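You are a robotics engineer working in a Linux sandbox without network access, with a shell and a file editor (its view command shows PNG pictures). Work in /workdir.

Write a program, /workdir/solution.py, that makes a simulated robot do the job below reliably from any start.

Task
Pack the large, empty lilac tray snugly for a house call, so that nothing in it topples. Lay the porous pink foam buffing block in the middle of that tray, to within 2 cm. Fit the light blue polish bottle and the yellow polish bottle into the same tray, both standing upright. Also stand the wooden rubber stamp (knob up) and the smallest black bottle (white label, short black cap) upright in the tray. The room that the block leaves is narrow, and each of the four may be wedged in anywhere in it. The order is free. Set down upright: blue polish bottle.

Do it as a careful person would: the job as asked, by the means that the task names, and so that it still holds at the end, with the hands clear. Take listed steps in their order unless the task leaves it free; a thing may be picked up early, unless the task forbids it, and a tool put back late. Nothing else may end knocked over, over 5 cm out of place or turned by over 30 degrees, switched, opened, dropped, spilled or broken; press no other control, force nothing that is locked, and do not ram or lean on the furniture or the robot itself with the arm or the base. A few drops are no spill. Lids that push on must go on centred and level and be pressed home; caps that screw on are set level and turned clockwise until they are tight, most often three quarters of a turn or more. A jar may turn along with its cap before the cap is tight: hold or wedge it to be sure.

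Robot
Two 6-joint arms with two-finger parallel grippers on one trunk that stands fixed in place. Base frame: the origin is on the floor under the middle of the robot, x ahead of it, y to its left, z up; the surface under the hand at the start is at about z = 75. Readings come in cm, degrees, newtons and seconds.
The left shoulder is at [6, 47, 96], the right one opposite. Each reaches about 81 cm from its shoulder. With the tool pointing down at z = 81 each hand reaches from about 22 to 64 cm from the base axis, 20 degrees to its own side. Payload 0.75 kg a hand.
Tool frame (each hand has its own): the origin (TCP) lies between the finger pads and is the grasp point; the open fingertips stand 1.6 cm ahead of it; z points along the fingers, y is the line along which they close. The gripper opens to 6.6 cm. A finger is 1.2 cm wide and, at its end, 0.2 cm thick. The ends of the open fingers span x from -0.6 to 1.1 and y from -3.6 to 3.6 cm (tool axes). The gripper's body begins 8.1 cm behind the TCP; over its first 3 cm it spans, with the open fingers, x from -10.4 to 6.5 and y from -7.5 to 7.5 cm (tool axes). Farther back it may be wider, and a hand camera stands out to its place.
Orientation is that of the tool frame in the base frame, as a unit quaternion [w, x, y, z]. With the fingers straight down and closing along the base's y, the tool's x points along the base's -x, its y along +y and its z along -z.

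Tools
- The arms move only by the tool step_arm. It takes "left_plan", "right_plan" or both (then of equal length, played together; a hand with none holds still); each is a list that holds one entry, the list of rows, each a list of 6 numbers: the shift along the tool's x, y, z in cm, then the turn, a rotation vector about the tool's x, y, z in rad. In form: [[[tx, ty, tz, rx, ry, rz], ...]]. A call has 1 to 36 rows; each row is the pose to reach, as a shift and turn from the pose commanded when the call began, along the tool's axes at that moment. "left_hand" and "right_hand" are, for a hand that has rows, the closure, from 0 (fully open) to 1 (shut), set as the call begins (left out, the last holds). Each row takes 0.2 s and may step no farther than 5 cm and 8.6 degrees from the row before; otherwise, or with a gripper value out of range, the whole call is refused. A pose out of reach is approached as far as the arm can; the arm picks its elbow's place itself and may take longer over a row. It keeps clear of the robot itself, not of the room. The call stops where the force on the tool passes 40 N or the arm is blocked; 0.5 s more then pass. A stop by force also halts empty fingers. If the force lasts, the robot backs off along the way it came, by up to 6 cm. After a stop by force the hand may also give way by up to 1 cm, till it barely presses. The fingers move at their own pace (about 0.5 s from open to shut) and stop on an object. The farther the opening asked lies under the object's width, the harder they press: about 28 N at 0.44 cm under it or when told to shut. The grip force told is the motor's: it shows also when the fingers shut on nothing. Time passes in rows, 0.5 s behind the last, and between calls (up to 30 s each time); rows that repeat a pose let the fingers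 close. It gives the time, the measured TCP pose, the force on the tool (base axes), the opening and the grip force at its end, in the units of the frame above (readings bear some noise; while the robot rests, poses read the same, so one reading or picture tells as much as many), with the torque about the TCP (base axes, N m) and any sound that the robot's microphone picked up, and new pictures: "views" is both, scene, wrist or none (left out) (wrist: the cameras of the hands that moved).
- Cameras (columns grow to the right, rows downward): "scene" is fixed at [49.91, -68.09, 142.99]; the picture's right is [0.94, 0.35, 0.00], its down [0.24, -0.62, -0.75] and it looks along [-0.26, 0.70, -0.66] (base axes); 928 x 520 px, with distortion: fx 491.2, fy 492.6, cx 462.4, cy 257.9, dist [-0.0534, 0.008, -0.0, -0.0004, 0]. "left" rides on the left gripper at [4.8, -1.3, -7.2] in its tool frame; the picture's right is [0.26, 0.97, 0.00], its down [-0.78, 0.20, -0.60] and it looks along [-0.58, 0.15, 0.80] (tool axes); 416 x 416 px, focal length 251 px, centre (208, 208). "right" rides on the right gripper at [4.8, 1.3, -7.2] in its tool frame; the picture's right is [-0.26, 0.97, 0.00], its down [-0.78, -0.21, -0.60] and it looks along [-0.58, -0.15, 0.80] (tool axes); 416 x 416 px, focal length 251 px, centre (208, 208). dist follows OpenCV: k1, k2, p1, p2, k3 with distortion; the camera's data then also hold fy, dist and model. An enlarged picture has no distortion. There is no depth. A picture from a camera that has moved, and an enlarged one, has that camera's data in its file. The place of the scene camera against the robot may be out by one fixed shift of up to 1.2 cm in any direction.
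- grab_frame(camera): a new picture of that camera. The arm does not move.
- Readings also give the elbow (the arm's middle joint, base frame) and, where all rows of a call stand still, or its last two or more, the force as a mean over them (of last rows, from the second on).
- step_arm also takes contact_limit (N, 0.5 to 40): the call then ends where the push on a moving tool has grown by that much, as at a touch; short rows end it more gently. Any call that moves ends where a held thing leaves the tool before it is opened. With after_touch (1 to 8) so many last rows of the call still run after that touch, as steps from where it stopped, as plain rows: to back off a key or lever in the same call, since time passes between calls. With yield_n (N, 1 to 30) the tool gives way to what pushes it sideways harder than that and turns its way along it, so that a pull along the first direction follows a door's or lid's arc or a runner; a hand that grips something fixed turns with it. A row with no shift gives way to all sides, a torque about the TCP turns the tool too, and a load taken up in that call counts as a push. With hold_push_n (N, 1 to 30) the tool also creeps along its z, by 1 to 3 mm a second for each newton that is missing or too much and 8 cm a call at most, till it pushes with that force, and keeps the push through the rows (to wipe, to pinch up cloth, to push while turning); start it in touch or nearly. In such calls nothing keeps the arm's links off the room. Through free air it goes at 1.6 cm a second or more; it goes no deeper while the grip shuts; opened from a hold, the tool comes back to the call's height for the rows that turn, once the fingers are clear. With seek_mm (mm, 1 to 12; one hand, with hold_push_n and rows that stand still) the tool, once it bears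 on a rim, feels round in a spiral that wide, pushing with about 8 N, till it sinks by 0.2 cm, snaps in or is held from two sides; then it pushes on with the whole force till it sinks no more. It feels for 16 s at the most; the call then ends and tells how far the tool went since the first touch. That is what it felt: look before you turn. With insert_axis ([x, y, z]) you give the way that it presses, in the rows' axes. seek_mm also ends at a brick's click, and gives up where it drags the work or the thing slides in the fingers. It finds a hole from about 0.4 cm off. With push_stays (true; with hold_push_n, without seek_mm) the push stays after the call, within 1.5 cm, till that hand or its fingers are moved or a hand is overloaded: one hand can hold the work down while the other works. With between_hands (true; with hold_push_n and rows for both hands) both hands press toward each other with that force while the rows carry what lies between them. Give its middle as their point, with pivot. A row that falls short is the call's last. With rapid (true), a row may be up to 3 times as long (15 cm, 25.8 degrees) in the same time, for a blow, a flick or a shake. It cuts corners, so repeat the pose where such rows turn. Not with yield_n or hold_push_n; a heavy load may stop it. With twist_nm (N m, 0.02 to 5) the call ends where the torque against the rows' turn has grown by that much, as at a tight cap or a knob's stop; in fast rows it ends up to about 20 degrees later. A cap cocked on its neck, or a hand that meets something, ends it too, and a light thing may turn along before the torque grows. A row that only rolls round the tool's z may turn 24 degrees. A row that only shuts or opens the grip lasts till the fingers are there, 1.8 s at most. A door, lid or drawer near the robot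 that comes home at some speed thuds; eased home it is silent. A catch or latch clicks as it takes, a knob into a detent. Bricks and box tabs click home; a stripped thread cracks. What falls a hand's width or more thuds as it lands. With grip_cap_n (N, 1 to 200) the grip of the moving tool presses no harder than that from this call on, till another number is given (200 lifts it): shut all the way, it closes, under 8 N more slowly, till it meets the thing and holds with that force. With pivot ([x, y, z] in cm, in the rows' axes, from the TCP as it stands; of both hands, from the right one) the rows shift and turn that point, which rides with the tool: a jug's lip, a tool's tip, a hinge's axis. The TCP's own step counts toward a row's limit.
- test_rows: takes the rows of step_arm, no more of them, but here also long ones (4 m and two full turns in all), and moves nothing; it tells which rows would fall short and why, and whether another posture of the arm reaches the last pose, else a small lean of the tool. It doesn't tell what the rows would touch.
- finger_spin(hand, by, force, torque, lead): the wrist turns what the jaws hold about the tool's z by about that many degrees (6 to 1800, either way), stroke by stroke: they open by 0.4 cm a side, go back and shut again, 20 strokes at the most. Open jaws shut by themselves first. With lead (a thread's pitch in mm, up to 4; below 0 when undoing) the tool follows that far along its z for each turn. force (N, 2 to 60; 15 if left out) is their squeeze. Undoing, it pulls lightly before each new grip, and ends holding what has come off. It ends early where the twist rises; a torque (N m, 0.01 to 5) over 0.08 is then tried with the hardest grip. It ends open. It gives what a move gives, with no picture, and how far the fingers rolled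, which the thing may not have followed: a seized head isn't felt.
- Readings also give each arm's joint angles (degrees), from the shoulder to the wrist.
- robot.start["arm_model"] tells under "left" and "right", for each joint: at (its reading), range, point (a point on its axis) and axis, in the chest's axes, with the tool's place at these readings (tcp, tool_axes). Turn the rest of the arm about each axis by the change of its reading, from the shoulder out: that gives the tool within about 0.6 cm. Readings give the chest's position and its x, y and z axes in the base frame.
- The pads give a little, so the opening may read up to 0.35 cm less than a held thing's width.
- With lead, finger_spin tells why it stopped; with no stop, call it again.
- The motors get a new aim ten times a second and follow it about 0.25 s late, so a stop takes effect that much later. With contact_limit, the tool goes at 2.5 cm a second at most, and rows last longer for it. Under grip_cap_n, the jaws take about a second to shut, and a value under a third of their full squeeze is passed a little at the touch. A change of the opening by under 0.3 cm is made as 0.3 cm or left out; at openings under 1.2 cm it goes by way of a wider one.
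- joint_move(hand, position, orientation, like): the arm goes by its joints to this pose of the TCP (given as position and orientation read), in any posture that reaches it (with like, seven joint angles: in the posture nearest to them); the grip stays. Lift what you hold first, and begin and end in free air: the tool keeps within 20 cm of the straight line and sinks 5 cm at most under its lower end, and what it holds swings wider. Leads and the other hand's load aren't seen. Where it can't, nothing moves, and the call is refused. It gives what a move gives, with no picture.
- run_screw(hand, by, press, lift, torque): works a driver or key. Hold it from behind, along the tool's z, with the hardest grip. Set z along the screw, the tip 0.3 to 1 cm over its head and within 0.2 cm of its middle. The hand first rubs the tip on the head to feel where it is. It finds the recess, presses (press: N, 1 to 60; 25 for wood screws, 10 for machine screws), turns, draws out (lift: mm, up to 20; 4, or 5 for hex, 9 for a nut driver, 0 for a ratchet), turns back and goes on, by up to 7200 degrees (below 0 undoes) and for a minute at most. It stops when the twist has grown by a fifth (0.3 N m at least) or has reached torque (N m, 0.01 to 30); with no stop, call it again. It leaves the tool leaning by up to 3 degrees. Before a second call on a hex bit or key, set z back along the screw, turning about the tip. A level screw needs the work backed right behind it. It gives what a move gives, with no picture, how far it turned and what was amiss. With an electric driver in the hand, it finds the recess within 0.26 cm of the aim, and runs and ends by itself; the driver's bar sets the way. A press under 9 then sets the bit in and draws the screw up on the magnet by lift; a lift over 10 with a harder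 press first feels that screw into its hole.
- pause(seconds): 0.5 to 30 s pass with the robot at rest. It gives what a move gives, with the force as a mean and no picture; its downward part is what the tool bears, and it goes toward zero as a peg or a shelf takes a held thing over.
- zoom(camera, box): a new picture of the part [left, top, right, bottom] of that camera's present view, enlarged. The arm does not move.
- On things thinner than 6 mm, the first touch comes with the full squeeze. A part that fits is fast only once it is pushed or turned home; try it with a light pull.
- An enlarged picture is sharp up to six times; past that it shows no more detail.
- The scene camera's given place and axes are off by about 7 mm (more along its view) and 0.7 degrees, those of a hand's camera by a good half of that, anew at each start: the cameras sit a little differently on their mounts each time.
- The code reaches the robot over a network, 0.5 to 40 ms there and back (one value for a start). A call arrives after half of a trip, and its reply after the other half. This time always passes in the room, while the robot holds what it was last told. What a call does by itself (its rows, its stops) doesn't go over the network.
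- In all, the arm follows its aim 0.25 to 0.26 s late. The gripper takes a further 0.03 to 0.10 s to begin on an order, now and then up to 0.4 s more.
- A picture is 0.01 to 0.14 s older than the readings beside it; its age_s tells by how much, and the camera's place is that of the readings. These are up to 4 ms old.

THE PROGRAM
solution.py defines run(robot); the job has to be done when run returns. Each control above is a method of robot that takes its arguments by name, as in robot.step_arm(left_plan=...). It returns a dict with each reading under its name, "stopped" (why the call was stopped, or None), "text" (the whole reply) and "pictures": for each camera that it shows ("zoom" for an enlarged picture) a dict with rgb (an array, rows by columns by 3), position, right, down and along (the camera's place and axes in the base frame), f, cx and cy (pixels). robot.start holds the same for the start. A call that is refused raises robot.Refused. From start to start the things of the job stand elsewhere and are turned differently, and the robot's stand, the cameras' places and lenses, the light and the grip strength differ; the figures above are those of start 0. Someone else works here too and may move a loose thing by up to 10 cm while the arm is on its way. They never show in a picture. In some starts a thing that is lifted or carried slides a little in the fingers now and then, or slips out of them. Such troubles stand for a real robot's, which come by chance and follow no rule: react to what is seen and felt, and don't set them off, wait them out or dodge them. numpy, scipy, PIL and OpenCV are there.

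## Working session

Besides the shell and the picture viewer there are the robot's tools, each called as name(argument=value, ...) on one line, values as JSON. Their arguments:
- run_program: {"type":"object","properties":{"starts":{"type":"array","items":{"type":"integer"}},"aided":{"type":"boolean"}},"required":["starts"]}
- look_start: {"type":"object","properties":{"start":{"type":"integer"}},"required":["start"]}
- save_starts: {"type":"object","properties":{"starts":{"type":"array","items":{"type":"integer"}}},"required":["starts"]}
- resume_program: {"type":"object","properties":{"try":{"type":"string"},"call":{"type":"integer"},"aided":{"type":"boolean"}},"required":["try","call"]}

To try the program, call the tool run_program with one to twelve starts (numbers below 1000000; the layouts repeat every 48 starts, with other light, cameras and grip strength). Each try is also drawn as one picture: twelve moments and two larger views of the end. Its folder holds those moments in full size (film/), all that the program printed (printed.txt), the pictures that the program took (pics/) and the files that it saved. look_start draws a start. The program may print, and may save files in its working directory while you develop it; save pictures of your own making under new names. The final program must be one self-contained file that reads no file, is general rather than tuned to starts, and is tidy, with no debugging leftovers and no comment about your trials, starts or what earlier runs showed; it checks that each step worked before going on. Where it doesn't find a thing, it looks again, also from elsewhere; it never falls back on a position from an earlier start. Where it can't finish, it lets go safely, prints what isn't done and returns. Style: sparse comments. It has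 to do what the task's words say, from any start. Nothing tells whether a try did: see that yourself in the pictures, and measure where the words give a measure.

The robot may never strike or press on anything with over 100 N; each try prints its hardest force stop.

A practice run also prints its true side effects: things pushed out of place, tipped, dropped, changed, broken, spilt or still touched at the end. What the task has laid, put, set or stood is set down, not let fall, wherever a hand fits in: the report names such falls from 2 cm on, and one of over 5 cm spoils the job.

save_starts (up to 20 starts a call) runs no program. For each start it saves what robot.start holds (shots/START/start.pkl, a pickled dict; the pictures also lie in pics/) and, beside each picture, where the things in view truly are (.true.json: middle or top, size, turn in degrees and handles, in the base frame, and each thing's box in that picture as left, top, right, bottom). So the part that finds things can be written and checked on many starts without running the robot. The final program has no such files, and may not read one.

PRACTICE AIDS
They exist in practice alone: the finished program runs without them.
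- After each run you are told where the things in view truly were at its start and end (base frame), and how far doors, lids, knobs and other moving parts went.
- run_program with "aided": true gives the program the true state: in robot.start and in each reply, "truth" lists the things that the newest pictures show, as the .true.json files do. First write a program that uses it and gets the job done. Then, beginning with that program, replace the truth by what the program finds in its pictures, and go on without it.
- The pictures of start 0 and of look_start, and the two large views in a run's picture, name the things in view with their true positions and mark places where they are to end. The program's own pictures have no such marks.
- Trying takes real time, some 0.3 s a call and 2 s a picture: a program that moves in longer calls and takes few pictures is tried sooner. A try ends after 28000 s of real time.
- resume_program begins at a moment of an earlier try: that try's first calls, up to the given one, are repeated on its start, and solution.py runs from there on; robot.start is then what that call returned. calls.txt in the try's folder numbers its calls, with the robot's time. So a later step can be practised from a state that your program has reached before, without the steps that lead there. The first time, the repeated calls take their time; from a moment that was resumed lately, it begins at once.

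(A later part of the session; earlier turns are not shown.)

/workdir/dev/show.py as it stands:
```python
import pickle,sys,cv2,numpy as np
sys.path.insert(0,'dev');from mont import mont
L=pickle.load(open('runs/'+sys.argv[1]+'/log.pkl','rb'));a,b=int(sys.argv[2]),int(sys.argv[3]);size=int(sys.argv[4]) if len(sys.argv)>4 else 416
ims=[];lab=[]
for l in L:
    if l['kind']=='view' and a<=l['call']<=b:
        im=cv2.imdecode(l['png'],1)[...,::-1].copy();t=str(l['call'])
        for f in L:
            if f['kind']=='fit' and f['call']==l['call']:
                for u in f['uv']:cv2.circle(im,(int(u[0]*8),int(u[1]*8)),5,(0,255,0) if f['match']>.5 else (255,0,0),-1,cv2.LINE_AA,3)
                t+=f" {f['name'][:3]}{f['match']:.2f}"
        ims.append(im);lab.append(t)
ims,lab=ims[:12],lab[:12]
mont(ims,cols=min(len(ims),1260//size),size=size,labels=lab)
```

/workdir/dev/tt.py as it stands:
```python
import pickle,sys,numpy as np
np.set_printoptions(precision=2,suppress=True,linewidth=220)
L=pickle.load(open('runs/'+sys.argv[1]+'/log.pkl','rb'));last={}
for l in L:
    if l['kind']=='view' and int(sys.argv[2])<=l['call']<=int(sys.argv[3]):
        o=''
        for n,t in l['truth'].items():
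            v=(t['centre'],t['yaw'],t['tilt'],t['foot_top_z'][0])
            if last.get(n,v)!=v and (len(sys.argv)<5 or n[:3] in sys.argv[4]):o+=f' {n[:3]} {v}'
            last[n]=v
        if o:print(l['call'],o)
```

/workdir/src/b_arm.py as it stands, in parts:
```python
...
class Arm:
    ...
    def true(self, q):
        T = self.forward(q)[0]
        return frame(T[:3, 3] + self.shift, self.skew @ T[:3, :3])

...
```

View /workdir/runs/015_start18/film.png

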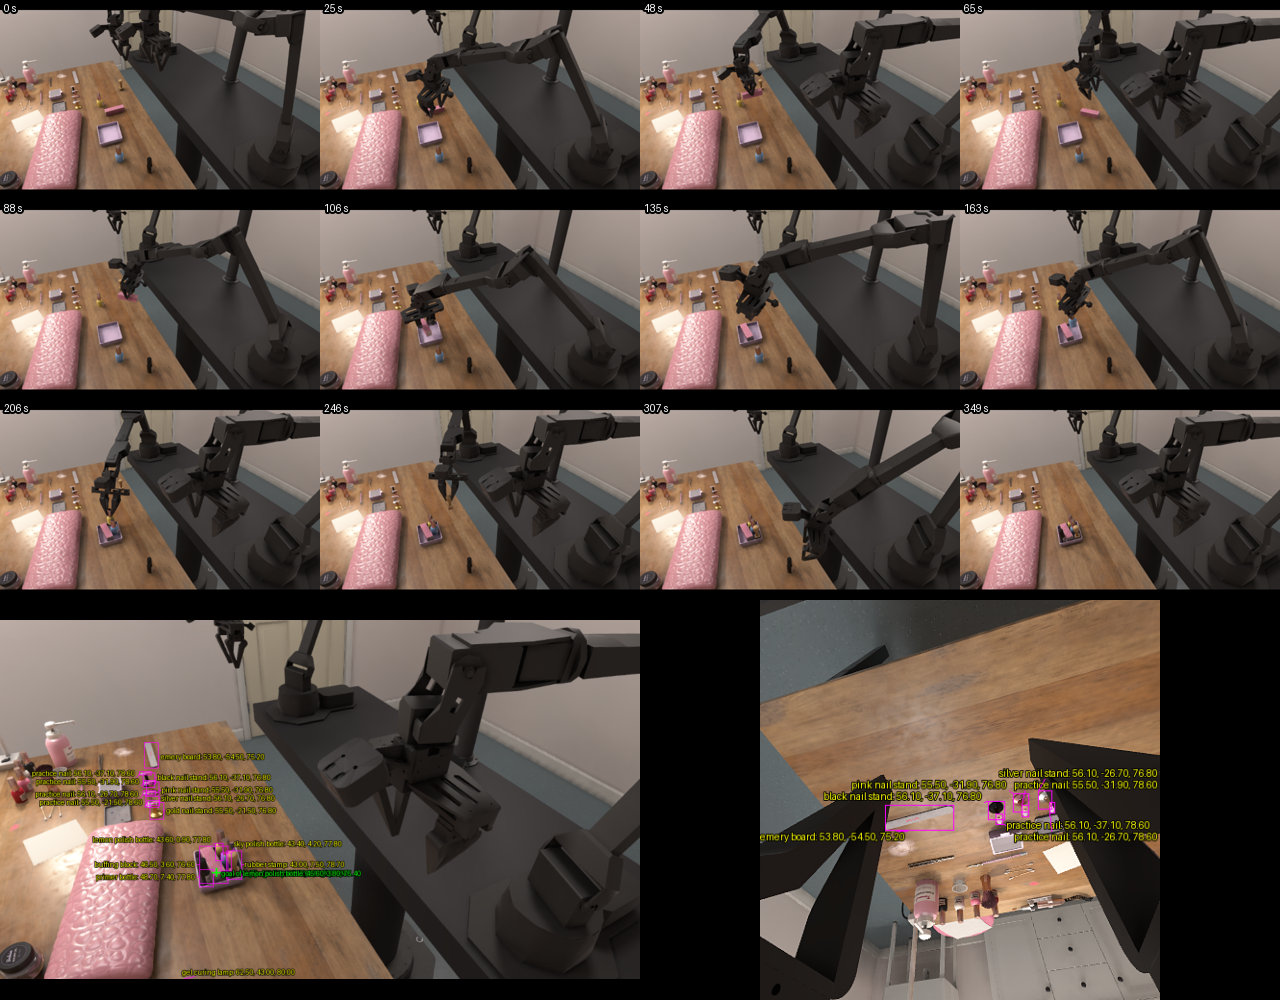

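run_program(starts=[110040,120025,130010,140043], aided=true)

```text
start 110040: the program ran to its end; ended at 302 s after 202 calls; force stops 0; side effects: none; picture: runs/016_start110040/film.png
truly, at the start (base frame, cm): buffing block middle [27.7, -19.9, 76.2], turned 0.0 degrees; swab tray top [27.8, -3.6, 75.4], turned -77.0 degrees; primer bottle middle [32.0, 27.0, 77.4], turned -90.0 degrees; rubber stamp middle [35.2, -16.7, 78.3], turned 38.0 degrees; sky polish bottle middle [40.0, 18.0, 77.4], turned -90.0 degrees; lemon polish bottle middle [40.0, -18.0, 77.4], turned -90.0 degrees; sky brush cap middle [40.0, 18.0, 78.9], turned -90.0 degrees; primer brush cap middle [32.0, 27.0, 78.7], turned -90.0 degrees; lemon brush cap middle [40.0, -18.0, 78.9], turned -90.0 degrees; swab tray middle [27.8, -3.6, 75.9], turned -77.0 degrees; practice nail middle [50.5, -21.5, 78.6], turned 0.0 degrees; practice nail middle [51.1, -26.7, 78.6], turned 0.0 degrees; quilted arm rest middle [60.8, 3.4, 77.2]; gold nail stand middle [50.5, -21.5, 76.8], turned 0.0 degrees; practice nail middle [50.5, -31.9, 78.6], turned 0.0 degrees; ninety second button middle [52.0, 39.0, 85.0], slid to -0.0 (shut 0.0, open 0.2)
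truly, at the end (base frame, cm): buffing block middle [28.8, -3.3, 76.6], turned 92.0 degrees; primer bottle middle [31.5, -6.9, 77.8], turned -117.0 degrees; rubber stamp middle [26.1, -7.7, 78.7], turned -82.0 degrees; sky polish bottle middle [25.7, -4.4, 77.8], turned -74.0 degrees; lemon polish bottle middle [25.4, -0.7, 77.8], turned -65.0 degrees; ninety second button middle [52.0, 39.0, 85.0], slid to -0.0 (shut 0.0, open 0.2); sixty second button middle [52.0, 43.0, 85.0], slid to -0.0 (shut 0.0, open 0.2); thirty second button middle [52.0, 47.0, 85.0], slid to -0.0 (shut 0.0, open 0.2); practice nail middle [51.1, -37.1, 78.6], turned 0.0 degrees; practice nail middle [50.5, -31.9, 78.6], turned 0.0 degrees; black nail stand middle [51.1, -37.1, 76.8], turned 0.0 degrees; practice nail middle [51.1, -26.7, 78.6], turned 0.0 degrees; pink nail stand middle [50.5, -31.9, 76.8], turned 0.0 degrees; practice nail middle [50.5, -21.5, 78.6], turned 0.0 degrees; gel curing lamp middle [57.5, 43.0, 80.0], turned -90.0 degrees; emery board middle [48.8, -54.5, 75.2], turned -88.0 degrees
truly, parts that move: ninety second button slides from 0 (shut) to 2 (open) mm: -0 at the start, -0 to -0 on the way, -0 at the end; sixty second button slides from 0 (shut) to 2 (open) mm: -0 at the start, -0 to -0 on the way, -0 at the end; thirty second button slides from 0 (shut) to 2 (open) mm: -0 at the start, -0 to -0 on the way, -0 at the end
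Trying again: injected
All five things are in the tray.
[202] END real 450s

start 120025: the program ran to its end; ended at 328 s after 232 calls; force stops 0; side effects: none; picture: runs/016_start120025/film.png
truly, at the start (base frame, cm): buffing block middle [27.4, -26.0, 76.2], turned 0.0 degrees; swab tray top [36.0, -11.8, 75.4], turned -4.0 degrees; primer bottle middle [27.0, 22.0, 77.4], turned -90.0 degrees; rubber stamp middle [22.8, -31.4, 78.3], turned -24.0 degrees; sky polish bottle middle [35.0, 13.0, 77.4], turned -90.0 degrees; lemon polish bottle middle [35.0, -23.0, 77.4], turned -90.0 degrees; lemon brush cap middle [35.0, -23.0, 78.9], turned -90.0 degrees; practice nail middle [45.5, -26.5, 78.6], turned 0.0 degrees; practice nail middle [46.1, -31.7, 78.6], turned 0.0 degrees; practice nail middle [45.5, -36.9, 78.6], turned 0.0 degrees; gold nail stand middle [45.5, -26.5, 76.8], turned 0.0 degrees; silver nail stand middle [46.1, -31.7, 76.8], turned 0.0 degrees; sky brush cap middle [35.0, 13.0, 78.9], turned -90.0 degrees; practice nail middle [46.1, -42.1, 78.6], turned 0.0 degrees; pink nail stand middle [45.5, -36.9, 76.8], turned 0.0 degrees; large clear rhinestone middle [53.6, -27.3, 75.5], turned -53.0 degrees
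truly, at the end (base frame, cm): buffing block middle [36.3, -10.8, 76.6], turned 8.0 degrees; swab tray top [36.0, -11.8, 75.4], turned -4.0 degrees; primer bottle middle [32.6, -9.0, 77.8], turned -34.0 degrees; rubber stamp middle [32.4, -14.1, 78.7], turned -4.0 degrees; sky polish bottle middle [35.9, -14.0, 77.8], turned -85.0 degrees; lemon polish bottle middle [39.4, -13.6, 77.8], turned -80.0 degrees; practice nail middle [45.5, -36.9, 78.6], turned 0.0 degrees; practice nail middle [46.1, -42.1, 78.6], turned 0.0 degrees; practice nail middle [46.1, -31.7, 78.6], turned 0.0 degrees; pink nail stand middle [45.5, -36.9, 76.8], turned 0.0 degrees; practice nail middle [45.5, -26.5, 78.6], turned 0.0 degrees; black nail stand middle [46.1, -42.1, 76.8], turned 0.0 degrees; gel curing lamp middle [52.5, 38.0, 80.0], turned -90.0 degrees; silver nail stand middle [46.1, -31.7, 76.8], turned 0.0 degrees; sky brush cap middle [35.9, -14.0, 79.3], turned -85.0 degrees; gold nail stand middle [45.5, -26.5, 76.8], turned 0.0 degrees
truly, parts that move: sixty second button slides from 0 (shut) to 2 (open) mm: -0 at the start, -0 to -0 on the way, -0 at the end; thirty second button slides from 0 (shut) to 2 (open) mm: -0 at the start, -0 to -0 on the way, -0 at the end; ninety second button slides from 0 (shut) to 2 (open) mm: -0 at the start, -0 to -0 on the way, -0 at the end
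Trying again: injected
All five things are in the tray.
[232] END real 487s

start 130010: the program ran to its end; ended at 257 s after 184 calls; force stops 0; side effects: none; picture: runs/016_start130010/film.png
truly, at the start (base frame, cm): buffing block middle [33.0, -11.1, 76.2], turned 0.0 degrees; swab tray top [43.3, -0.4, 75.4], turned -6.0 degrees; primer bottle middle [32.0, 22.0, 77.4], turned -90.0 degrees; rubber stamp middle [34.4, -22.2, 78.3], turned 16.0 degrees; sky polish bottle middle [40.0, 13.0, 77.4], turned -90.0 degrees; lemon polish bottle middle [40.0, -23.0, 77.4], turned -90.0 degrees; sky brush cap middle [40.0, 13.0, 78.9], turned -90.0 degrees; primer brush cap middle [32.0, 22.0, 78.7], turned -90.0 degrees; lemon brush cap middle [40.0, -23.0, 78.9], turned -90.0 degrees; swab tray middle [43.3, -0.4, 75.9], turned -6.0 degrees; practice nail middle [50.5, -26.5, 78.6], turned 0.0 degrees; gold nail stand middle [50.5, -26.5, 76.8], turned 0.0 degrees; practice nail middle [51.1, -31.7, 78.6], turned 0.0 degrees; silver nail stand middle [51.1, -31.7, 76.8], turned 0.0 degrees; practice nail middle [50.5, -36.9, 78.6], turned 0.0 degrees; thirty second button middle [52.0, 42.0, 85.0], slid to -0.0 (shut 0.0, open 0.2)
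truly, at the end (base frame, cm): buffing block middle [43.6, -1.3, 76.6], turned -18.0 degrees; swab tray top [43.4, -0.3, 75.4], turned -6.0 degrees; primer bottle middle [32.0, 22.0, 77.4], turned -90.0 degrees; rubber stamp middle [34.4, -22.2, 78.3], turned 14.0 degrees; sky polish bottle middle [43.5, 2.0, 77.8], turned -96.0 degrees; lemon polish bottle middle [46.9, 1.2, 77.8], turned -4.0 degrees; practice nail middle [50.5, -26.5, 78.6], turned 0.0 degrees; gold nail stand middle [50.5, -26.5, 76.8], turned 0.0 degrees; practice nail middle [51.1, -31.7, 78.6], turned 0.0 degrees; silver nail stand middle [51.1, -31.7, 76.8], turned 0.0 degrees; practice nail middle [50.5, -36.9, 78.6], turned 0.0 degrees; pink nail stand middle [50.5, -36.9, 76.8], turned 0.0 degrees; practice nail middle [51.1, -42.1, 78.6], turned 0.0 degrees; sky brush cap middle [43.5, 2.0, 79.3], turned -96.0 degrees; lemon brush cap middle [46.9, 1.2, 79.3], turned -4.0 degrees; swab tray middle [43.4, -0.3, 75.9], turned -6.0 degrees
truly, parts that move: thirty second button slides from 0 (shut) to 2 (open) mm: -0 at the start, -0 to -0 on the way, -0 at the end; ninety second button slides from 0 (shut) to 2 (open) mm: -0 at the start, -0 to -0 on the way, -0 at the end; sixty second button slides from 0 (shut) to 2 (open) mm: -0 at the start, -0 to -0 on the way, -0 at the end
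Trying again: the hand does not get to the stamp
Trying again: a move of the right arm was refused: row 8 steps farther than a row can; nothing moved
Trying again: a move of the right arm was refused: row 1 steps farther than a row can; nothing moved
Trying again: a move of the right arm was refused: row 1 steps farther than a row can; nothing moved
Trying again: a move of the right arm was refused: row 1 steps farther than a row can; nothing moved
Trying again: a move of the right arm was refused: row 1 steps farther than a row can; nothing moved
Trying again: a move of the right arm was refused: row 1 steps farther than a row can; nothing moved
Trying again: a move of the right arm was refused: row 1 steps farther than a row can; nothing moved
Trying again: a move of the right arm was refused: row 1 steps farther than a row can; nothing moved
Trying again: a move of the right arm was refused: row 1 steps farther than a row can; nothing moved
Trying again: a move of the right arm was refused: row 1 steps farther than a row can; nothing moved
Trying again: a move of the right arm was refused: row 1 steps farther than a row can; nothing moved
Trying again: a move of the right arm was refused: row 1 steps farther than a row can; nothing moved
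Trying again: a move of the right arm was refused: row 1 steps farther than a row can; nothing moved
Trying again: a move of the right arm was refused: row 1 steps farther than a row can; nothing moved
Trying again: a move of the right arm was refused: row 1 steps farther than a row can; nothing moved
Not packed: stamp, black bottle.
[168] END real 383s

start 140043: the program ran to its end; ended at 470 s after 285 calls; force stops 2, the hardest at 40 N; side effects: none; picture: runs/016_start140043/film.png
truly, at the start (base frame, cm): buffing block middle [33.4, -11.6, 76.2], turned 0.0 degrees; swab tray top [27.4, -0.3, 75.4], turned -78.0 degrees; primer bottle middle [32.0, 22.0, 77.4], turned -90.0 degrees; rubber stamp middle [32.3, -29.6, 78.3], turned -156.0 degrees; sky polish bottle middle [40.0, 13.0, 77.4], turned -90.0 degrees; lemon polish bottle middle [40.0, -23.0, 77.4], turned -90.0 degrees; sky brush cap middle [40.0, 13.0, 78.9], turned -90.0 degrees; primer brush cap middle [32.0, 22.0, 78.7], turned -90.0 degrees; swab tray middle [27.4, -0.3, 75.9], turned -78.0 degrees; lemon brush cap middle [40.0, -23.0, 78.9], turned -90.0 degrees; ninety second button middle [52.0, 34.0, 85.0], slid to -0.0 (shut 0.0, open 0.2); quilted arm rest middle [60.8, -1.6, 77.2]; sixty second button middle [52.0, 38.0, 85.0], slid to -0.0 (shut 0.0, open 0.2); practice nail middle [50.5, -26.5, 78.6], turned 0.0 degrees; practice nail middle [51.1, -31.7, 78.6], turned 0.0 degrees; thirty second button middle [52.0, 42.0, 85.0], slid to -0.0 (shut 0.0, open 0.2)
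truly, at the end (base frame, cm): buffing block middle [28.2, 0.1, 76.6], turned 90.0 degrees; swab tray top [27.4, -0.3, 75.4], turned -78.0 degrees; primer bottle middle [31.0, -3.1, 77.8], turned 88.0 degrees; rubber stamp middle [25.4, -4.3, 78.7], turned -81.0 degrees; sky polish bottle middle [25.3, -1.0, 77.8], turned -61.0 degrees; lemon polish bottle middle [24.9, 2.5, 77.8], turned 9.0 degrees; sixty second button middle [52.0, 38.0, 85.0], slid to -0.0 (shut 0.0, open 0.2); thirty second button middle [52.0, 42.0, 85.0], slid to -0.0 (shut 0.0, open 0.2); ninety second button middle [52.0, 34.0, 85.0], slid to -0.0 (shut 0.0, open 0.2); practice nail middle [50.5, -36.9, 78.6], turned 0.0 degrees; practice nail middle [51.1, -42.1, 78.6], turned 0.0 degrees; practice nail middle [51.1, -31.7, 78.6], turned 0.0 degrees; pink nail stand middle [50.5, -36.9, 76.8], turned 0.0 degrees; black nail stand middle [51.1, -42.1, 76.8], turned 0.0 degrees; practice nail middle [50.5, -26.5, 78.6], turned 0.0 degrees; silver nail stand middle [51.1, -31.7, 76.8], turned 0.0 degrees
truly, parts that move: ninety second button slides from 0 (shut) to 2 (open) mm: -0 at the start, -0 to -0 on the way, -0 at the end; sixty second button slides from 0 (shut) to 2 (open) mm: -0 at the start, -0 to -0 on the way, -0 at the end; thirty second button slides from 0 (shut) to 2 (open) mm: -0 at the start, -0 to -0 on the way, -0 at the end
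Trying again: injected
Trying again: the left arm was stopped: stopped in row 3 (left hand): the force on the tool passed its limit at 40 N (the readings are from after the stop); the commanded pose is now the measured one
Trying again: the left arm was stopped: stopped in row 3 (left hand): the force on the tool passed its limit at 40 N (the readings are from after the stop); the commanded pose is now the measured one
All five things are in the tray.
[285] END real 704s
```

```bash
cd /workdir; grep -n -A32 "PLAN stamp" runs/016_start130010/trace.txt | cut -c1-220 | head -50; for r in 110040 120025 140043; do echo; grep -E "PLAN|TROUBLE|detect.*lying" runs/016_start$r/trace.txt | cut -c1-170 | grep -A9 injected; done
```

```text
197:[135   199s] PLAN stamp right at [ 34.28 -22.3   75.  ] tilt 32 reach/roll [27.28  0.16] spot None there [51.67 -0.67]
198-[136   204s]   move l [ 27.99  39.96 103.99] miss [-0.38 -0.11  0.34] w 6.56
199-[137   208s]   move r [ 30.14 -26.84  87.5 ] miss [-0.41  0.28 -0.61] w 6.58
200-[138   208s]    fit sight stamp m=0.77 n=84 d [ 0.53 -0.58 -0.2 ] rot [-1.9 -1.  -0.6]
201-[140   213s]   move r [ 34.71 -22.35  87.5 ] miss [ 0.07 -0.07  0.06] w 4.62
202-[141   215s]   move r [ 34.71 -22.35  84.2 ] miss [0.16 0.31 0.11] w 4.62
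203-[142   215s]    fit sight stamp m=0.65 n=125 d [ 0.   -0.04  0.04] rot [ 1.7 -0.2  0.8]
204-[142   215s]    fit sight stamp m=0.68 n=128 d [-0.02 -0.32  0.04] rot [-1.2  0.2  8.2]
205-[143   218s]   move r [ 34.68 -22.66  84.2 ] miss [0.13 0.14 0.45] w 4.62
206-[144   218s]    fit sight stamp m=0.69 n=121 d [-0.07 -0.55 -0.1 ] rot [-3.3  0.5  4.2]
207-[144   218s]    fit sight stamp m=0.73 n=119 d [-0.08 -0.54 -0.11] rot [-3.2  0.6  6.4]
208-[146   226s]   move r [ 34.65 -22.64  80.31] miss [ 0.07 -0.19  0.9 ] w 4.63
209-[147   226s]    fit sight stamp m=0.68 n=159 d [-0.76  0.88  0.2 ] rot [ 1.6  1.4 -3.7]
210-[147   226s]    fit sight stamp m=0.66 n=159 d [-0.76  0.88  0.19] rot [ 1.5  1.4 -4.5]
211-[148   228s]   move r [ 34.04 -21.94  80.31] miss [-0.14 -1.01 -0.6 ] w 4.62
212-[149   228s]    fit sight stamp m=0.70 n=155 d [ 0.37 -0.01  0.  ] rot [ 0.3 -0.8  0.3]
213-[149   228s]    fit sight stamp m=0.70 n=154 d [0.37 0.   0.  ] rot [ 0.4 -0.9  1.8]
214-[150   232s]   move r [ 34.34 -21.97  80.31] miss [ 0.86 -0.63  0.13] w 4.62
215-[151   232s]    fit sight stamp m=0.70 n=171 d [0.09 0.   0.04] rot [ 0.9 -0.1 -0.6]
216-[151   232s]    fit sight stamp m=0.71 n=174 d [ 0.1  -0.08  0.03] rot [-0.3  0.   6. ]
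217-[151   232s] TROUBLE the hand does not get to the stamp {'buf': ([43.6, -1.3, 76.6], 0), 'bla': ([32.0, 22.0, 77.4], 0), 'sta': ([34.4, -22.2, 78.3], 0), 'blu': ([43.5, 2.0, 77.8], 0), 'yel': ([46.9, 1.2, 77.8], 0), 
218-[153   237s]   move r [ 35.2 -22.6  87.5] miss [ 2.1  -1.01  1.57] w 4.62
219-[154   239s] TROUBLE a move of the right arm was refused: row 8 steps farther than a row can; nothing moved {'buf': ([43.6, -1.3, 76.6], 0), 'bla': ([32.0, 22.0, 77.4], 0), 'sta': ([34.4, -22.2, 78.3], 0), 'blu': ([4
220-[155   240s] TROUBLE a move of the right arm was refused: row 1 steps farther than a row can; nothing moved {'buf': ([43.6, -1.3, 76.6], 0), 'bla': ([32.0, 22.0, 77.4], 0), 'sta': ([34.4, -22.2, 78.3], 0), 'blu': ([4
221-[156   242s] TROUBLE a move of the right arm was refused: row 1 steps farther than a row can; nothing moved {'buf': ([43.6, -1.3, 76.6], 0), 'bla': ([32.0, 22.0, 77.4], 0), 'sta': ([34.4, -22.2, 78.3], 0), 'blu': ([4
222-[157   243s] TROUBLE a move of the right arm was refused: row 1 steps farther than a row can; nothing moved {'buf': ([43.6, -1.3, 76.6], 0), 'bla': ([32.0, 22.0, 77.4], 0), 'sta': ([34.4, -22.2, 78.3], 0), 'blu': ([4
223-[158   244s] TROUBLE a move of the right arm was refused: row 1 steps farther than a row can; nothing moved {'buf': ([43.6, -1.3, 76.6], 0), 'bla': ([32.0, 22.0, 77.4], 0), 'sta': ([34.4, -22.2, 78.3], 0), 'blu': ([4
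224-[159   246s] TROUBLE a move of the right arm was refused: row 1 steps farther than a row can; nothing moved {'buf': ([43.6, -1.3, 76.6], 0), 'bla': ([32.0, 22.0, 77.4], 0), 'sta': ([34.4, -22.2, 78.3], 0), 'blu': ([4
225-[160   247s] TROUBLE a move of the right arm was refused: row 1 steps farther than a row can; nothing moved {'buf': ([43.6, -1.3, 76.6], 0), 'bla': ([32.0, 22.0, 77.4], 0), 'sta': ([34.4, -22.2, 78.3], 0), 'blu': ([4
226-[161   248s] TROUBLE a move of the right arm was refused: row 1 steps farther than a row can; nothing moved {'buf': ([43.6, -1.3, 76.6], 0), 'bla': ([32.0, 22.0, 77.4], 0), 'sta': ([34.4, -22.2, 78.3], 0), 'blu': ([4
227-[162   249s] TROUBLE a move of the right arm was refused: row 1 steps farther than a row can; nothing moved {'buf': ([43.6, -1.3, 76.6], 0), 'bla': ([32.0, 22.0, 77.4], 0), 'sta': ([34.4, -22.2, 78.3], 0), 'blu': ([4
228-[163   251s] TROUBLE a move of the right arm was refused: row 1 steps farther than a row can; nothing moved {'buf': ([43.6, -1.3, 76.6], 0), 'bla': ([32.0, 22.0, 77.4], 0), 'sta': ([34.4, -22.2, 78.3], 0), 'blu': ([4
229-[164   252s] TROUBLE a move of the right arm was refused: row 1 steps farther than a row can; nothing moved {'buf': ([43.6, -1.3, 76.6], 0), 'bla': ([32.0, 22.0, 77.4], 0), 'sta': ([34.4, -22.2, 78.3], 0), 'blu': ([4

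[ 60    98s] TROUBLE injected {'buf': ([28.8, -3.3, 76.6], 0), 'bla': ([32.0, 27.0, 77.4], 0), 'sta': ([35.2, -16.7, 78.3], 0), 'blu': ([37.4, 15.2, 77.4], 0), 'yel': ([4
[ 66   109s] PLAN blue bottle left at [38.15 15.56 75.  ] tilt 12 reach/roll [41.25 -0.  ] spot None there [52.59  0.69]
[ 79   129s] PLAN blue bottle left at [37.3  14.61 84.41] tilt 12 reach/roll None spot None there [52.31  0.67]
[ 98   149s] PLAN yellow bottle right at [ 40.31 -18.65  75.  ] tilt 0 reach/roll [44.96 -0.12] spot None there [49.35 -0.07]
[111   169s] PLAN yellow bottle right at [ 40.2  -18.49  84.44] tilt 1 reach/roll None spot None there [49.66 -0.07]
[130   191s] PLAN stamp right at [ 35.31 -17.33  75.  ] tilt 12 reach/roll [38.27  0.44] spot None there [42.72  1.32]
[144   213s] PLAN stamp right at [ 35.79 -16.26  84.51] tilt 3 reach/roll None spot None there [44.17 -1.94]
[164   243s] PLAN black bottle left at [32.33 27.01 75.  ] tilt 22 reach/roll [26.05  0.15] spot None there [53.06  0.04]
[179   267s] PLAN black bottle left at [32.29 26.41 84.81] tilt 20 reach/roll None spot None there [53.39  0.05]

[116   175s] TROUBLE injected {'buf': ([36.2, -10.9, 76.6], 0), 'bla': ([27.0, 22.0, 77.4], 0), 'sta': ([22.8, -31.4, 78.3], 0), 'blu': ([35.9, -14.0, 77.8], 0), 'yel': (
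[121   183s] PLAN yellow bottle right at [ 33.73 -25.33  75.  ] tilt 0 reach/roll [35.75 -0.12] spot None there [47.4  -0.05]
[133   198s] PLAN yellow bottle right at [ 33.51 -25.44  84.65] tilt 2 reach/roll None spot None there [47.65 -0.05]
[152   219s] PLAN stamp right at [ 23.21 -31.82  75.  ] tilt 0 reach/roll [23.47 -0.86] spot None there [42.23 -0.67]
[164   235s] PLAN stamp right at [ 22.98 -31.94  84.78] tilt 1 reach/roll None spot None there [42.67 -0.68]
[185   257s] PLAN black bottle left at [27.05 21.94 75.  ] tilt 32 reach/roll [31.1  -1.58] spot None there [51.9   0.03]
[201   284s] PLAN black bottle left at [26.39 22.21 84.3 ] tilt 33 reach/roll None spot None there [51.35  0.  ]

[161   241s] TROUBLE injected {'buf': ([28.2, 0.1, 76.6], 0), 'bla': ([35.3, 22.6, 75.9], 91), 'sta': ([25.4, -4.4, 78.7], 0), 'blu': ([25.4, -1.0, 77.8], 0), 'yel': ([24
[167   252s] PLAN black bottle left at [32.02 24.91 75.  ] tilt 22 reach/roll [27.06 -0.07] spot None there [49.07 -0.05]
[170   260s]    detect black bottle lying 0.67 [35.21 26.37 75.49]
[170   260s] PLAN black bottle left at [35.6  25.66 75.16] tilt 56 reach/roll [50.26 -0.49] spot [38.5 -0.5 75. ] there [41.93 -0.47]
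[172   273s] PLAN black bottle left at [35.18 27.32 75.34] tilt 63 reach/roll [47.3 -0.5] spot [38.5 -0.5 75. ] there [41.09 -0.49]
[185   292s] TROUBLE the left arm was stopped: stopped in row 3 (left hand): the force on the tool passed its limit at 40 N (the readings are from after the stop); the co
[191   306s] PLAN black bottle left at [35.21 26.31 76.37] tilt 63 reach/roll [48.04 -0.49] spot [38.5 -0.5 75. ] there [41.09 -0.49]
[205   332s] TROUBLE the left arm was stopped: stopped in row 3 (left hand): the force on the tool passed its limit at 40 N (the readings are from after the stop); the co
[211   345s] PLAN black bottle left at [35.22 26.34 76.38] tilt 63 reach/roll [47.99 -0.49] spot [38.5 -0.5 75. ] there [41.09 -0.49]
[230   377s] PLAN black bottle left at [36.4  25.99 83.43] tilt 66 reach/roll None spot [38.5 -0.5 75. ] there [40.84 -0.54]
```

```bash
cd /workdir; cat > /tmp/q.py <<'E'
import pickle,glob,numpy as np
np.set_printoptions(precision=2,suppress=True,linewidth=220)
L=pickle.load(open('runs/016_start130010/log.pkl','rb'))
for l in L:
    if l['kind']=='move' and 136<l['call']<155: print(l['call'],np.degrees(l['goal']).round(0),np.degrees(l['q']).round(0),l['e'])
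R=[]
for d in glob.glob('runs/01[2-6]*'):
    for l in pickle.load(open(d+'/log.pkl','rb')):
        if l['kind']=='move' and l['goal'] is not None and np.abs(l['goal']-l['q0']).max()<.25 and not l['k'].get('touching'):R.append([*np.degrees(l['goal']),np.linalg.norm(l['e'])])
R=np.array(R)
for a,b in zip([-105,-20,0,10,20,30,40,60,80],[-20,0,10,20,30,40,60,80,130]):
    m=(R[:,4]>=a)&(R[:,4]<b)
    if m.any():print(a,b,m.sum(),np.percentile(R[m,6],[50,90,100]))
E
python /tmp/q.py; sed -n '/^\[170 /,/^\[186/p' runs/016_start140043/trace.txt | cut -c1-200
```

```text
137 [ 35. -11. 148.  40.  13. -50.] [ 35. -10. 148.  40.  13. -49.] [-0.41  0.28 -0.61]
140 [ 39.   0. 136.  19.  12. -26.] [ 38.  -0. 136.  20.  11. -27.] [ 0.07 -0.07  0.06]
141 [ 39.   6. 137.  45.   6. -52.] [ 39.   6. 137.  47.   5. -54.] [0.16 0.31 0.11]
143 [ 37.   5. 139.  72.   7. -81.] [ 37.   5. 138.  68.   6. -76.] [0.13 0.14 0.45]
146 [ 37.  13. 138. -70.  -7.  56.] [ 40.  11. 138. -57.  -1.  47.] [ 0.07 -0.19  0.9 ]
148 [ 39.  13. 138. -60.  -6.  52.] [ 40.  13. 140. -17.  -6.  14.] [-0.14 -1.01 -0.6 ]
150 [ 39.  13. 138. -52.  -7.  43.] [ 39.  13. 139. -14.  -7.   9.] [ 0.86 -0.63  0.13]
153 [ 39.  -0. 136.  11.   9. -15.] [  40.   -1.  137.  124.   -9. -124.] [ 2.1  -1.01  1.57]
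-20 0 1 [1.19 1.19 1.19]
0 10 5 [0.15 0.34 0.43]
10 20 34 [0.16 0.35 0.65]
20 30 119 [0.14 0.3  0.51]
30 40 280 [0.15 0.31 0.78]
40 60 1093 [0.15 0.31 0.7 ]
60 80 546 [0.16 0.3  0.93]
80 130 15 [0.25 0.88 1.28]
[170   260s]    fit sight black bottle m=0.31 n=64 d [1.42 1.19 0.55] rot [0.  0.2 0. ]
[170   260s]    fit sight black bottle m=0.30 n=64 d [1.46 1.14 0.47] rot [-0.6  1.2 -0. ]
[170   260s]    detect black bottle  0.19 [30.82 27.34 74.88]
[170   260s]    detect black bottle lying 0.67 [35.21 26.37 75.49]
[170   260s]    fit sight black bottle m=0.91 n=58 d [ 0.39 -0.71 -0.33] rot [-1.5 -0.5 -0.8]
[170   260s] PLAN black bottle left at [35.6  25.66 75.16] tilt 56 reach/roll [50.26 -0.49] spot [38.5 -0.5 75. ] there [41.93 -0.47]
[171   273s]   move l [38.06 15.42 87.5 ] miss [0.21 0.03 0.28] w 6.59
[172   273s]    fit sight black bottle m=0.81 n=70 d [-0.42  1.66  0.19] rot [ 0.7 -0.4  2.5]
[172   273s] PLAN black bottle left at [35.18 27.32 75.34] tilt 63 reach/roll [47.3 -0.5] spot [38.5 -0.5 75. ] there [41.09 -0.49]
[173   278s]   move l [37.68 18.58 87.5 ] miss [-0.16  0.12 -0.17] w 6.59
[174   278s]    fit sight black bottle m=0.82 n=72 d [ 0.07 -0.4  -0.22] rot [-0.2 -0.8  0.3]
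[176   282s]   move l [36.88 21.26 87.5 ] miss [ 0.01 -0.12  0.04] w 3.81
[177   284s]   move l [36.88 21.26 78.78] miss [-0.01 -0.02  0.11] w 3.81
[178   284s]    fit sight black bottle m=0.79 n=125 d [-0.04 -0.61  0.98] rot [-0.6  0.2 -0.3]
[179   286s]   move l [36.82 20.66 79.82] miss [ 0.1  -0.03  0.04] w 3.81
[180   286s]    fit sight black bottle m=0.80 n=117 d [ 0.    0.06 -0.14] rot [-0.9 -0.3 -0.2]
[181   288s]   move l [36.8  20.72 76.9 ] miss [ 0.07 -0.    0.89] w 3.71
[182   288s]    fit sight black bottle m=0.75 n=144 d [ 0.01 -0.04  0.37] rot [1.5 0.4 0. ]
[182   288s]    fit sight black bottle m=0.75 n=144 d [ 0.01 -0.06  0.4 ] rot [1.6 0.4 0. ]
[183   290s]   move l [36.82 20.66 77.11] miss [0.1  0.01 0.69] w 3.65
[184   290s]    fit sight black bottle m=0.76 n=143 d [-0.01 -0.    0.03] rot [0.5 0.3 0.2]
[184   290s]    fit sight black bottle m=0.76 n=143 d [-0.01 -0.    0.04] rot [0.6 0.2 0.2]
[185   292s] TROUBLE the left arm was stopped: stopped in row 3 (left hand): the force on the tool passed its limit at 40 N (the readings are from after the stop); the commanded pose is now the measur
[186   295s]   move l [36.86 20.63 87.5 ] miss [ 0.1   0.13 -0.83] w 3.51
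```

```bash
cd /workdir; python dev/show.py 016_start140043 169 228 315; python dev/tt.py 016_start140043 160 240 bla | head -30
```

```text
228  bla ([36.5, 23.0, 75.9], 11.0, 90, 74.6)
230  bla ([36.3, 22.7, 82.7], 9.0, 91, 81.3)
233  bla ([37.9, 1.3, 79.1], 49.0, 7, 76.5)
235  bla ([37.9, 0.9, 77.5], 50.0, 5, 75.0)
237  bla ([38.2, 0.4, 77.6], 48.0, 13, 74.9)
```

View /tmp/a.png

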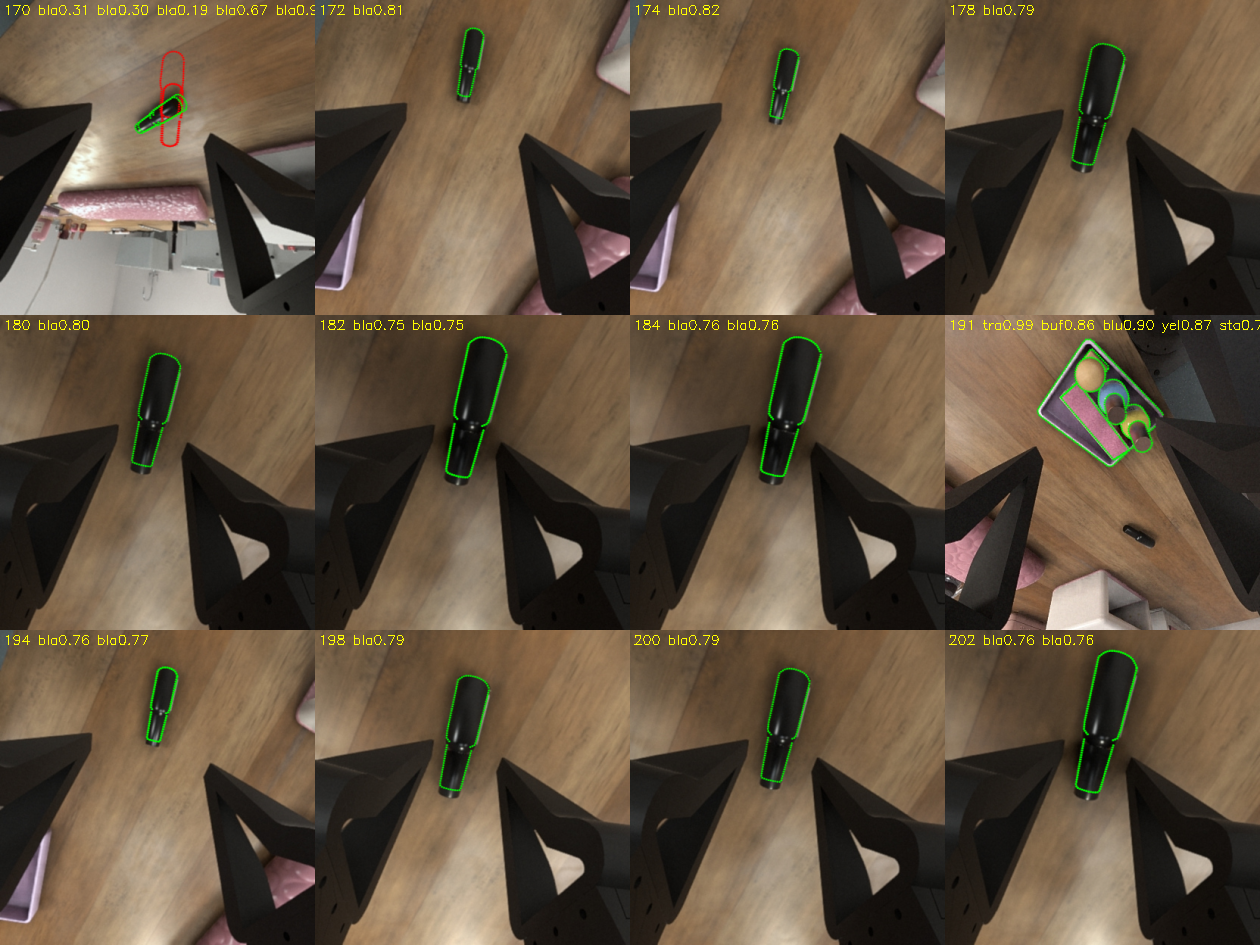

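```bash
cd /workdir; sed -n '/^\[211 /,$p' runs/016_start140043/trace.txt | cut -c1-170 | head -70; cat dev/tt.py
```

```text
[211   345s]    fit sight tray m=0.98 n=141 d [-0.03 -0.01  0.01] rot [-0.1  0.  -0.1]
[211   345s]    fit sight_packed buffing block m=0.85 n=119 d [ 0. -0. -0.] rot [-0.  0. -0.]
[211   345s]    fit sight_packed blue bottle m=0.91 n=69 d [0.01 0.   0.  ] rot [0. 0. 0.]
[211   345s]    fit sight_packed yellow bottle m=0.86 n=63 d [-0.   -0.01  0.  ] rot [0. 0. 0.]
[211   345s]    fit sight_packed stamp m=0.75 n=66 d [ 0.01 -0.   -0.  ] rot [-0.  -0.  -1.1]
[211   345s]    room 0.43
[211   345s] PLAN black bottle left at [35.22 26.34 76.38] tilt 63 reach/roll [47.99 -0.49] spot [38.5 -0.5 75. ] there [41.09 -0.49]
[212   350s]   move r [ 27.99 -39.96 103.98] miss [-0.03 -0.28  0.46] w 6.57
[213   355s]   move l [37.58 18.08 87.5 ] miss [-0.43 -0.2  -0.83] w 6.59
[214   355s]    fit sight black bottle m=0.75 n=77 d [ 0.07  0.46 -0.55] rot [-0.2 -0.2  0.6]
[214   355s]    fit sight black bottle m=0.77 n=77 d [ 0.07  0.47 -0.57] rot [-0.4 -0.2  0.5]
[216   360s]   move l [36.96 21.16 87.5 ] miss [-0.02 -0.06  0.34] w 3.79
[217   362s]   move l [36.96 21.16 79.48] miss [ 0.04  0.1  -0.07] w 3.79
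[218   362s]    fit sight black bottle m=0.79 n=120 d [-0.05 -0.49  0.23] rot [-1.1 -0.3 -0.6]
[219   364s]   move l [36.84 20.67 79.82] miss [-0.08  0.03 -0.06] w 3.79
[220   364s]    fit sight black bottle m=0.80 n=117 d [-0.03  0.07 -0.11] rot [-0.5 -0.2 -0.2]
[221   366s]   move l [36.8  20.74 76.88] miss [ 0.12 -0.12  0.92] w 3.67
[222   366s]    fit sight black bottle m=0.75 n=145 d [-0.02 -0.08  0.39] rot [1.4 0.3 0.3]
[222   366s]    fit sight black bottle m=0.75 n=145 d [-0.02 -0.08  0.41] rot [1.6 0.2 0.3]
[223   368s]   move l [36.81 20.65 77.13] miss [ 0.13 -0.06  0.67] w 3.65
[224   368s]    fit sight black bottle m=0.76 n=144 d [0.01 0.01 0.03] rot [ 0.5  0.1 -0.1]
[224   368s]    fit sight black bottle m=0.76 n=144 d [0.01 0.01 0.05] rot [ 0.8  0.4 -0.1]
[225   370s]   move l [36.81 20.65 77.11] miss [ 0.14 -0.07  0.69] w 3.65
[226   370s]    fit sight black bottle m=0.75 n=144 d [0.02 0.02 0.01] rot [-0.1  0.  -0.1]
[226   370s]    fit sight black bottle m=0.75 n=144 d [0.02 0.02 0.01] rot [-0.2  0.1 -0.1]
[228   374s]    fit sight_load black bottle m=0.41 n=134 d [ 0.13  0.24 -0.4 ] rot [-0.9  2.1  0.1]
[228   374s]    fit sight_load black bottle m=0.59 n=132 d [ 0.19  0.32 -0.22] rot [-1.5  6.6  0.4]
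[229   377s]   move l [36.58 26.81 84.5 ] miss [-0.25 -0.35 -1.2 ] w 1.57
[230   377s]    fit sight_load black bottle m=0.63 n=136 d [-0.   -0.06 -0.34] rot [-0.1  0.6  0. ]
[230   377s]    fit sight_load black bottle m=0.76 n=138 d [-0.38 -0.04 -0.33] rot [-1.4 -3.8  0.6]
[230   377s] PLAN black bottle left at [36.4  25.99 83.43] tilt 66 reach/roll None spot [38.5 -0.5 75. ] there [40.84 -0.54]
[231   385s]   move l [38.5 -0.5 84.5] miss [ 0.05  0.2  -0.49] w 1.57
[232   387s]   move l [38.5 -0.5 79. ] miss [ 0.01  0.19 -0.76] w 1.57
[233   387s]    fit sight_load black bottle m=0.80 n=145 d [ 0.33 -0.   -0.15] rot [ 0.1  2.  -0. ]
[234   389s]   move l [38.5 -0.5 76.5] miss [ 0.13 -0.05 -0.01] w 1.57
[235   389s]    fit sight_load black bottle m=0.76 n=146 d [0.02 0.   0.01] rot [-0.  -0.7  0. ]
[236   391s]   move l [38.5  -0.5  74.55] miss [ 0.67 -0.94  1.97] w 1.55
[237   391s]    fit sight_load black bottle m=0.56 n=149 d [ 0.11 -0.12 -0.49] rot [ 0.8  0.6 -0.1]
[237   391s]    fit sight_load black bottle m=0.74 n=150 d [ 0.06 -0.18 -0.77] rot [ 2.3  7.1 -1.2]
[239   395s]   move l [38.44  0.1  87.5 ] miss [-0.22 -0.17  0.28] w 2.56
[240   397s]   move l [36.6  6.1 87.5] miss [ 0.01 -0.22  0.29] w 2.56
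[242   398s]    fit sight black bottle m=0.93 n=74 d [ 0.16 -1.14  1.75] rot [-3.6 -0.6  0. ]
[242   398s] DONE skew [array([ 1.7, -2.3, -0.1]), array([ 0.3, -0.3, -0.1])] shift [-0.57 -0.14] real 596s
[242   398s]    packed buffing block [ 0.28 -0.86 -0.2 ] slot [ 0.1  -1.02 -0.21] true [-0.22  0.87 -0.21  0.   75.4 ]
[242   398s]    packed blue bottle [-0.29  2.21 -2.1 ] slot [-0.13  2.34 -0.  ] true [ 0.27 -2.1   0.3   0.   75.4 ]
[242   398s]    packed yellow bottle [3.2  1.88 0.53] slot [ 3.22  1.97 -0.  ] true [-3.26 -1.86  1.52  0.   75.4 ]
[242   398s]    packed stamp [-3.55  2.81 -0.03] slot [-3.48  2.73 -0.  ] true [ 3.59 -2.81 -0.05  0.   75.4 ]
[242   398s]    room 0.43
[242   398s] PLAN black bottle right at [38.55 -0.93 75.  ] tilt 22 reach/roll [49.3   0.11] spot None there [44.87  0.78]
[244   408s]   move l [ 28.01  39.94 103.98] miss [-0.19  0.17  0.27] w 6.57
[245   412s]   move r [36.14 -5.1  87.5 ] miss [-0.64  0.44 -0.63] w 6.57
[246   412s]    fit sight black bottle m=0.86 n=61 d [-0.2   2.29 -0.25] rot [ 2.  -0.7 -0. ]
[246   412s]    fit sight tray m=0.85 n=82 d [-0.07  0.25  0.34] rot [-0.3  1.5  0.4]
[246   412s]    fit sight tray m=0.85 n=82 d [-0.07  0.27  0.31] rot [-0.1  1.9  0.4]
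[246   412s] PLAN black bottle right at [38.21  0.93 75.  ] tilt 22 reach/roll [50.61  0.08] spot None there [45.33  0.78]
[247   415s]   move r [35.8  -3.25 87.5 ] miss [ 0.01 -0.03 -0.07] w 6.57
[248   415s]    fit sight black bottle m=0.87 n=65 d [ 0.21  0.04 -0.15] rot [-0.4 -0.9  0. ]
[248   415s]    fit sight tray m=0.92 n=71 d [-0.32  0.29  0.13] rot [-0.1  0.8 -0.1]
[250   419s]   move r [38.31  1.22 87.5 ] miss [ 0.1  -0.13 -0.22] w 3.79
[251   421s]   move r [38.31  1.22 84.4 ] miss [-0.08 -0.02 -0.14] w 3.79
[252   421s]    fit sight black bottle m=0.80 n=93 d [-0.15  0.03  0.2 ] rot [-0.1 -0.7  0. ]
[253   423s]   move r [38.05  1.27 80.97] miss [-0.09 -0.    0.04] w 3.79
[254   423s]    fit sight black bottle m=0.82 n=115 d [-0.1  -0.14  0.11] rot [-0.5  0.7 -0. ]
[256   426s]    fit sight_load black bottle m=0.75 n=111 d [-0.06 -0.03 -0.12] rot [ 0.9  0.2 -0. ]
[257   429s]   move r [37.92  1.   84.5 ] miss [ 0.11 -0.09 -0.28] w 1.55
[258   429s]    fit sight_load black bottle m=0.83 n=111 d [-0.01 -0.02  0.01] rot [ 0.3  0.1 -0. ]
[258   429s] PLAN black bottle right at [38.05  0.91 84.21] tilt 23 reach/roll None spot None there [45.54  0.79]
[259   432s]   move r [31.77 -6.74 84.9 ] miss [ 0.04 -0.1   0.05] w 1.55
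[260   432s]    fit sight_load black bottle m=0.79 n=111 d [-0.    0.02 -0.02] rot [-0.1 -0.3  0. ]
[260   432s]    fit sight tray m=0.96 n=82 d [ 0.02 -0.48  0.16] rot [-0.5  0.7  0.2]
import pickle,sys,numpy as np
np.set_printoptions(precision=2,suppress=True,linewidth=220)
L=pickle.load(open('runs/'+sys.argv[1]+'/log.pkl','rb'));last={}
for l in L:
    if l['kind']=='view' and int(sys.argv[2])<=l['call']<=int(sys.argv[3]):
        o=''
        for n,t in l['truth'].items():
            v=(t['centre'],t['yaw'],t['tilt'],t['foot_top_z'][0])
            if last.get(n,v)!=v and (len(sys.argv)<5 or n[:3] in sys.argv[4]):o+=f' {n[:3]} {v}'
            last[n]=v
        if o:print(l['call'],o)
```

```bash
cd /workdir; python - <<'E'
import json,glob
f=glob.glob('shots/0/**/*scene*.true.json',recursive=True)[0]
for t in json.load(open(f)) if isinstance(json.load(open(f)),list) else json.load(open(f)).get('things'):
    if any(k in t['name'] for k in('primer','sky','stamp','block')):print({k:v for k,v in t.items() if k not in('box',)})
E
cat > /tmp/v.py <<'E'
import pickle,sys,cv2,numpy as np
sys.path.insert(0,'dev');from mont import mont
L=pickle.load(open('runs/016_start140043/log.pkl','rb'))
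ims=[]
for l in L:
    if l['kind']=='view' and l['call'] in(184,228,230,233,237,256):
        im=cv2.imdecode(l['png'],1)[...,::-1].copy()
        im=cv2.resize((255*(im/255.)**.6).astype('uint8'),None,fx=2,fy=2,interpolation=cv2.INTER_CUBIC)
        f=max([f for f in L if f['kind']=='fit' and f['call']==l['call']],key=lambda f:f['match'])
        for u in f['uv']:cv2.circle(im,(int((u[0]*2+.5)*8),int((u[1]*2+.5)*8)),5,(0,255,0),-1,cv2.LINE_AA,3)
        ims.append(im[0:520,230:640])
cv2.imwrite('/tmp/a.png',np.vstack([np.hstack(ims[:3]),np.hstack(ims[3:])])[...,::-1])
E
python /tmp/v.py
```

```text
{'name': 'buffing block', 'centre': [32.1, -11.0, 76.2], 'size': [9.0, 2.5, 2.5], 'yaw': 0.0, 'tilt': 0, 'foot_top_z': [75.0, 77.5]}
{'name': 'primer bottle', 'centre': [32.0, 27.0, 77.4], 'size': [2.0, 2.0, 4.9], 'yaw': -90.0, 'tilt': 0, 'foot_top_z': [75.0, 79.9]}
{'name': 'rubber stamp', 'centre': [31.4, -41.0, 78.3], 'size': [2.4, 2.4, 6.6], 'yaw': 47.0, 'tilt': 0, 'foot_top_z': [75.0, 81.6], 'handles': [[31.4, -41.0, 80.4]]}
{'name': 'sky polish bottle', 'centre': [40.0, 18.0, 77.4], 'size': [3.0, 3.0, 4.8], 'yaw': -90.0, 'tilt': 0, 'foot_top_z': [75.0, 79.8]}
{'name': 'sky brush cap', 'centre': [40.0, 18.0, 78.9], 'size': [1.9, 1.8, 6.6], 'yaw': -90.0, 'tilt': 0, 'foot_top_z': [75.6, 82.2]}
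{'name': 'primer brush cap', 'centre': [32.0, 27.0, 78.7], 'size': [1.6, 1.6, 6.2], 'yaw': -90.0, 'tilt': 0, 'foot_top_z': [75.6, 81.8]}
```

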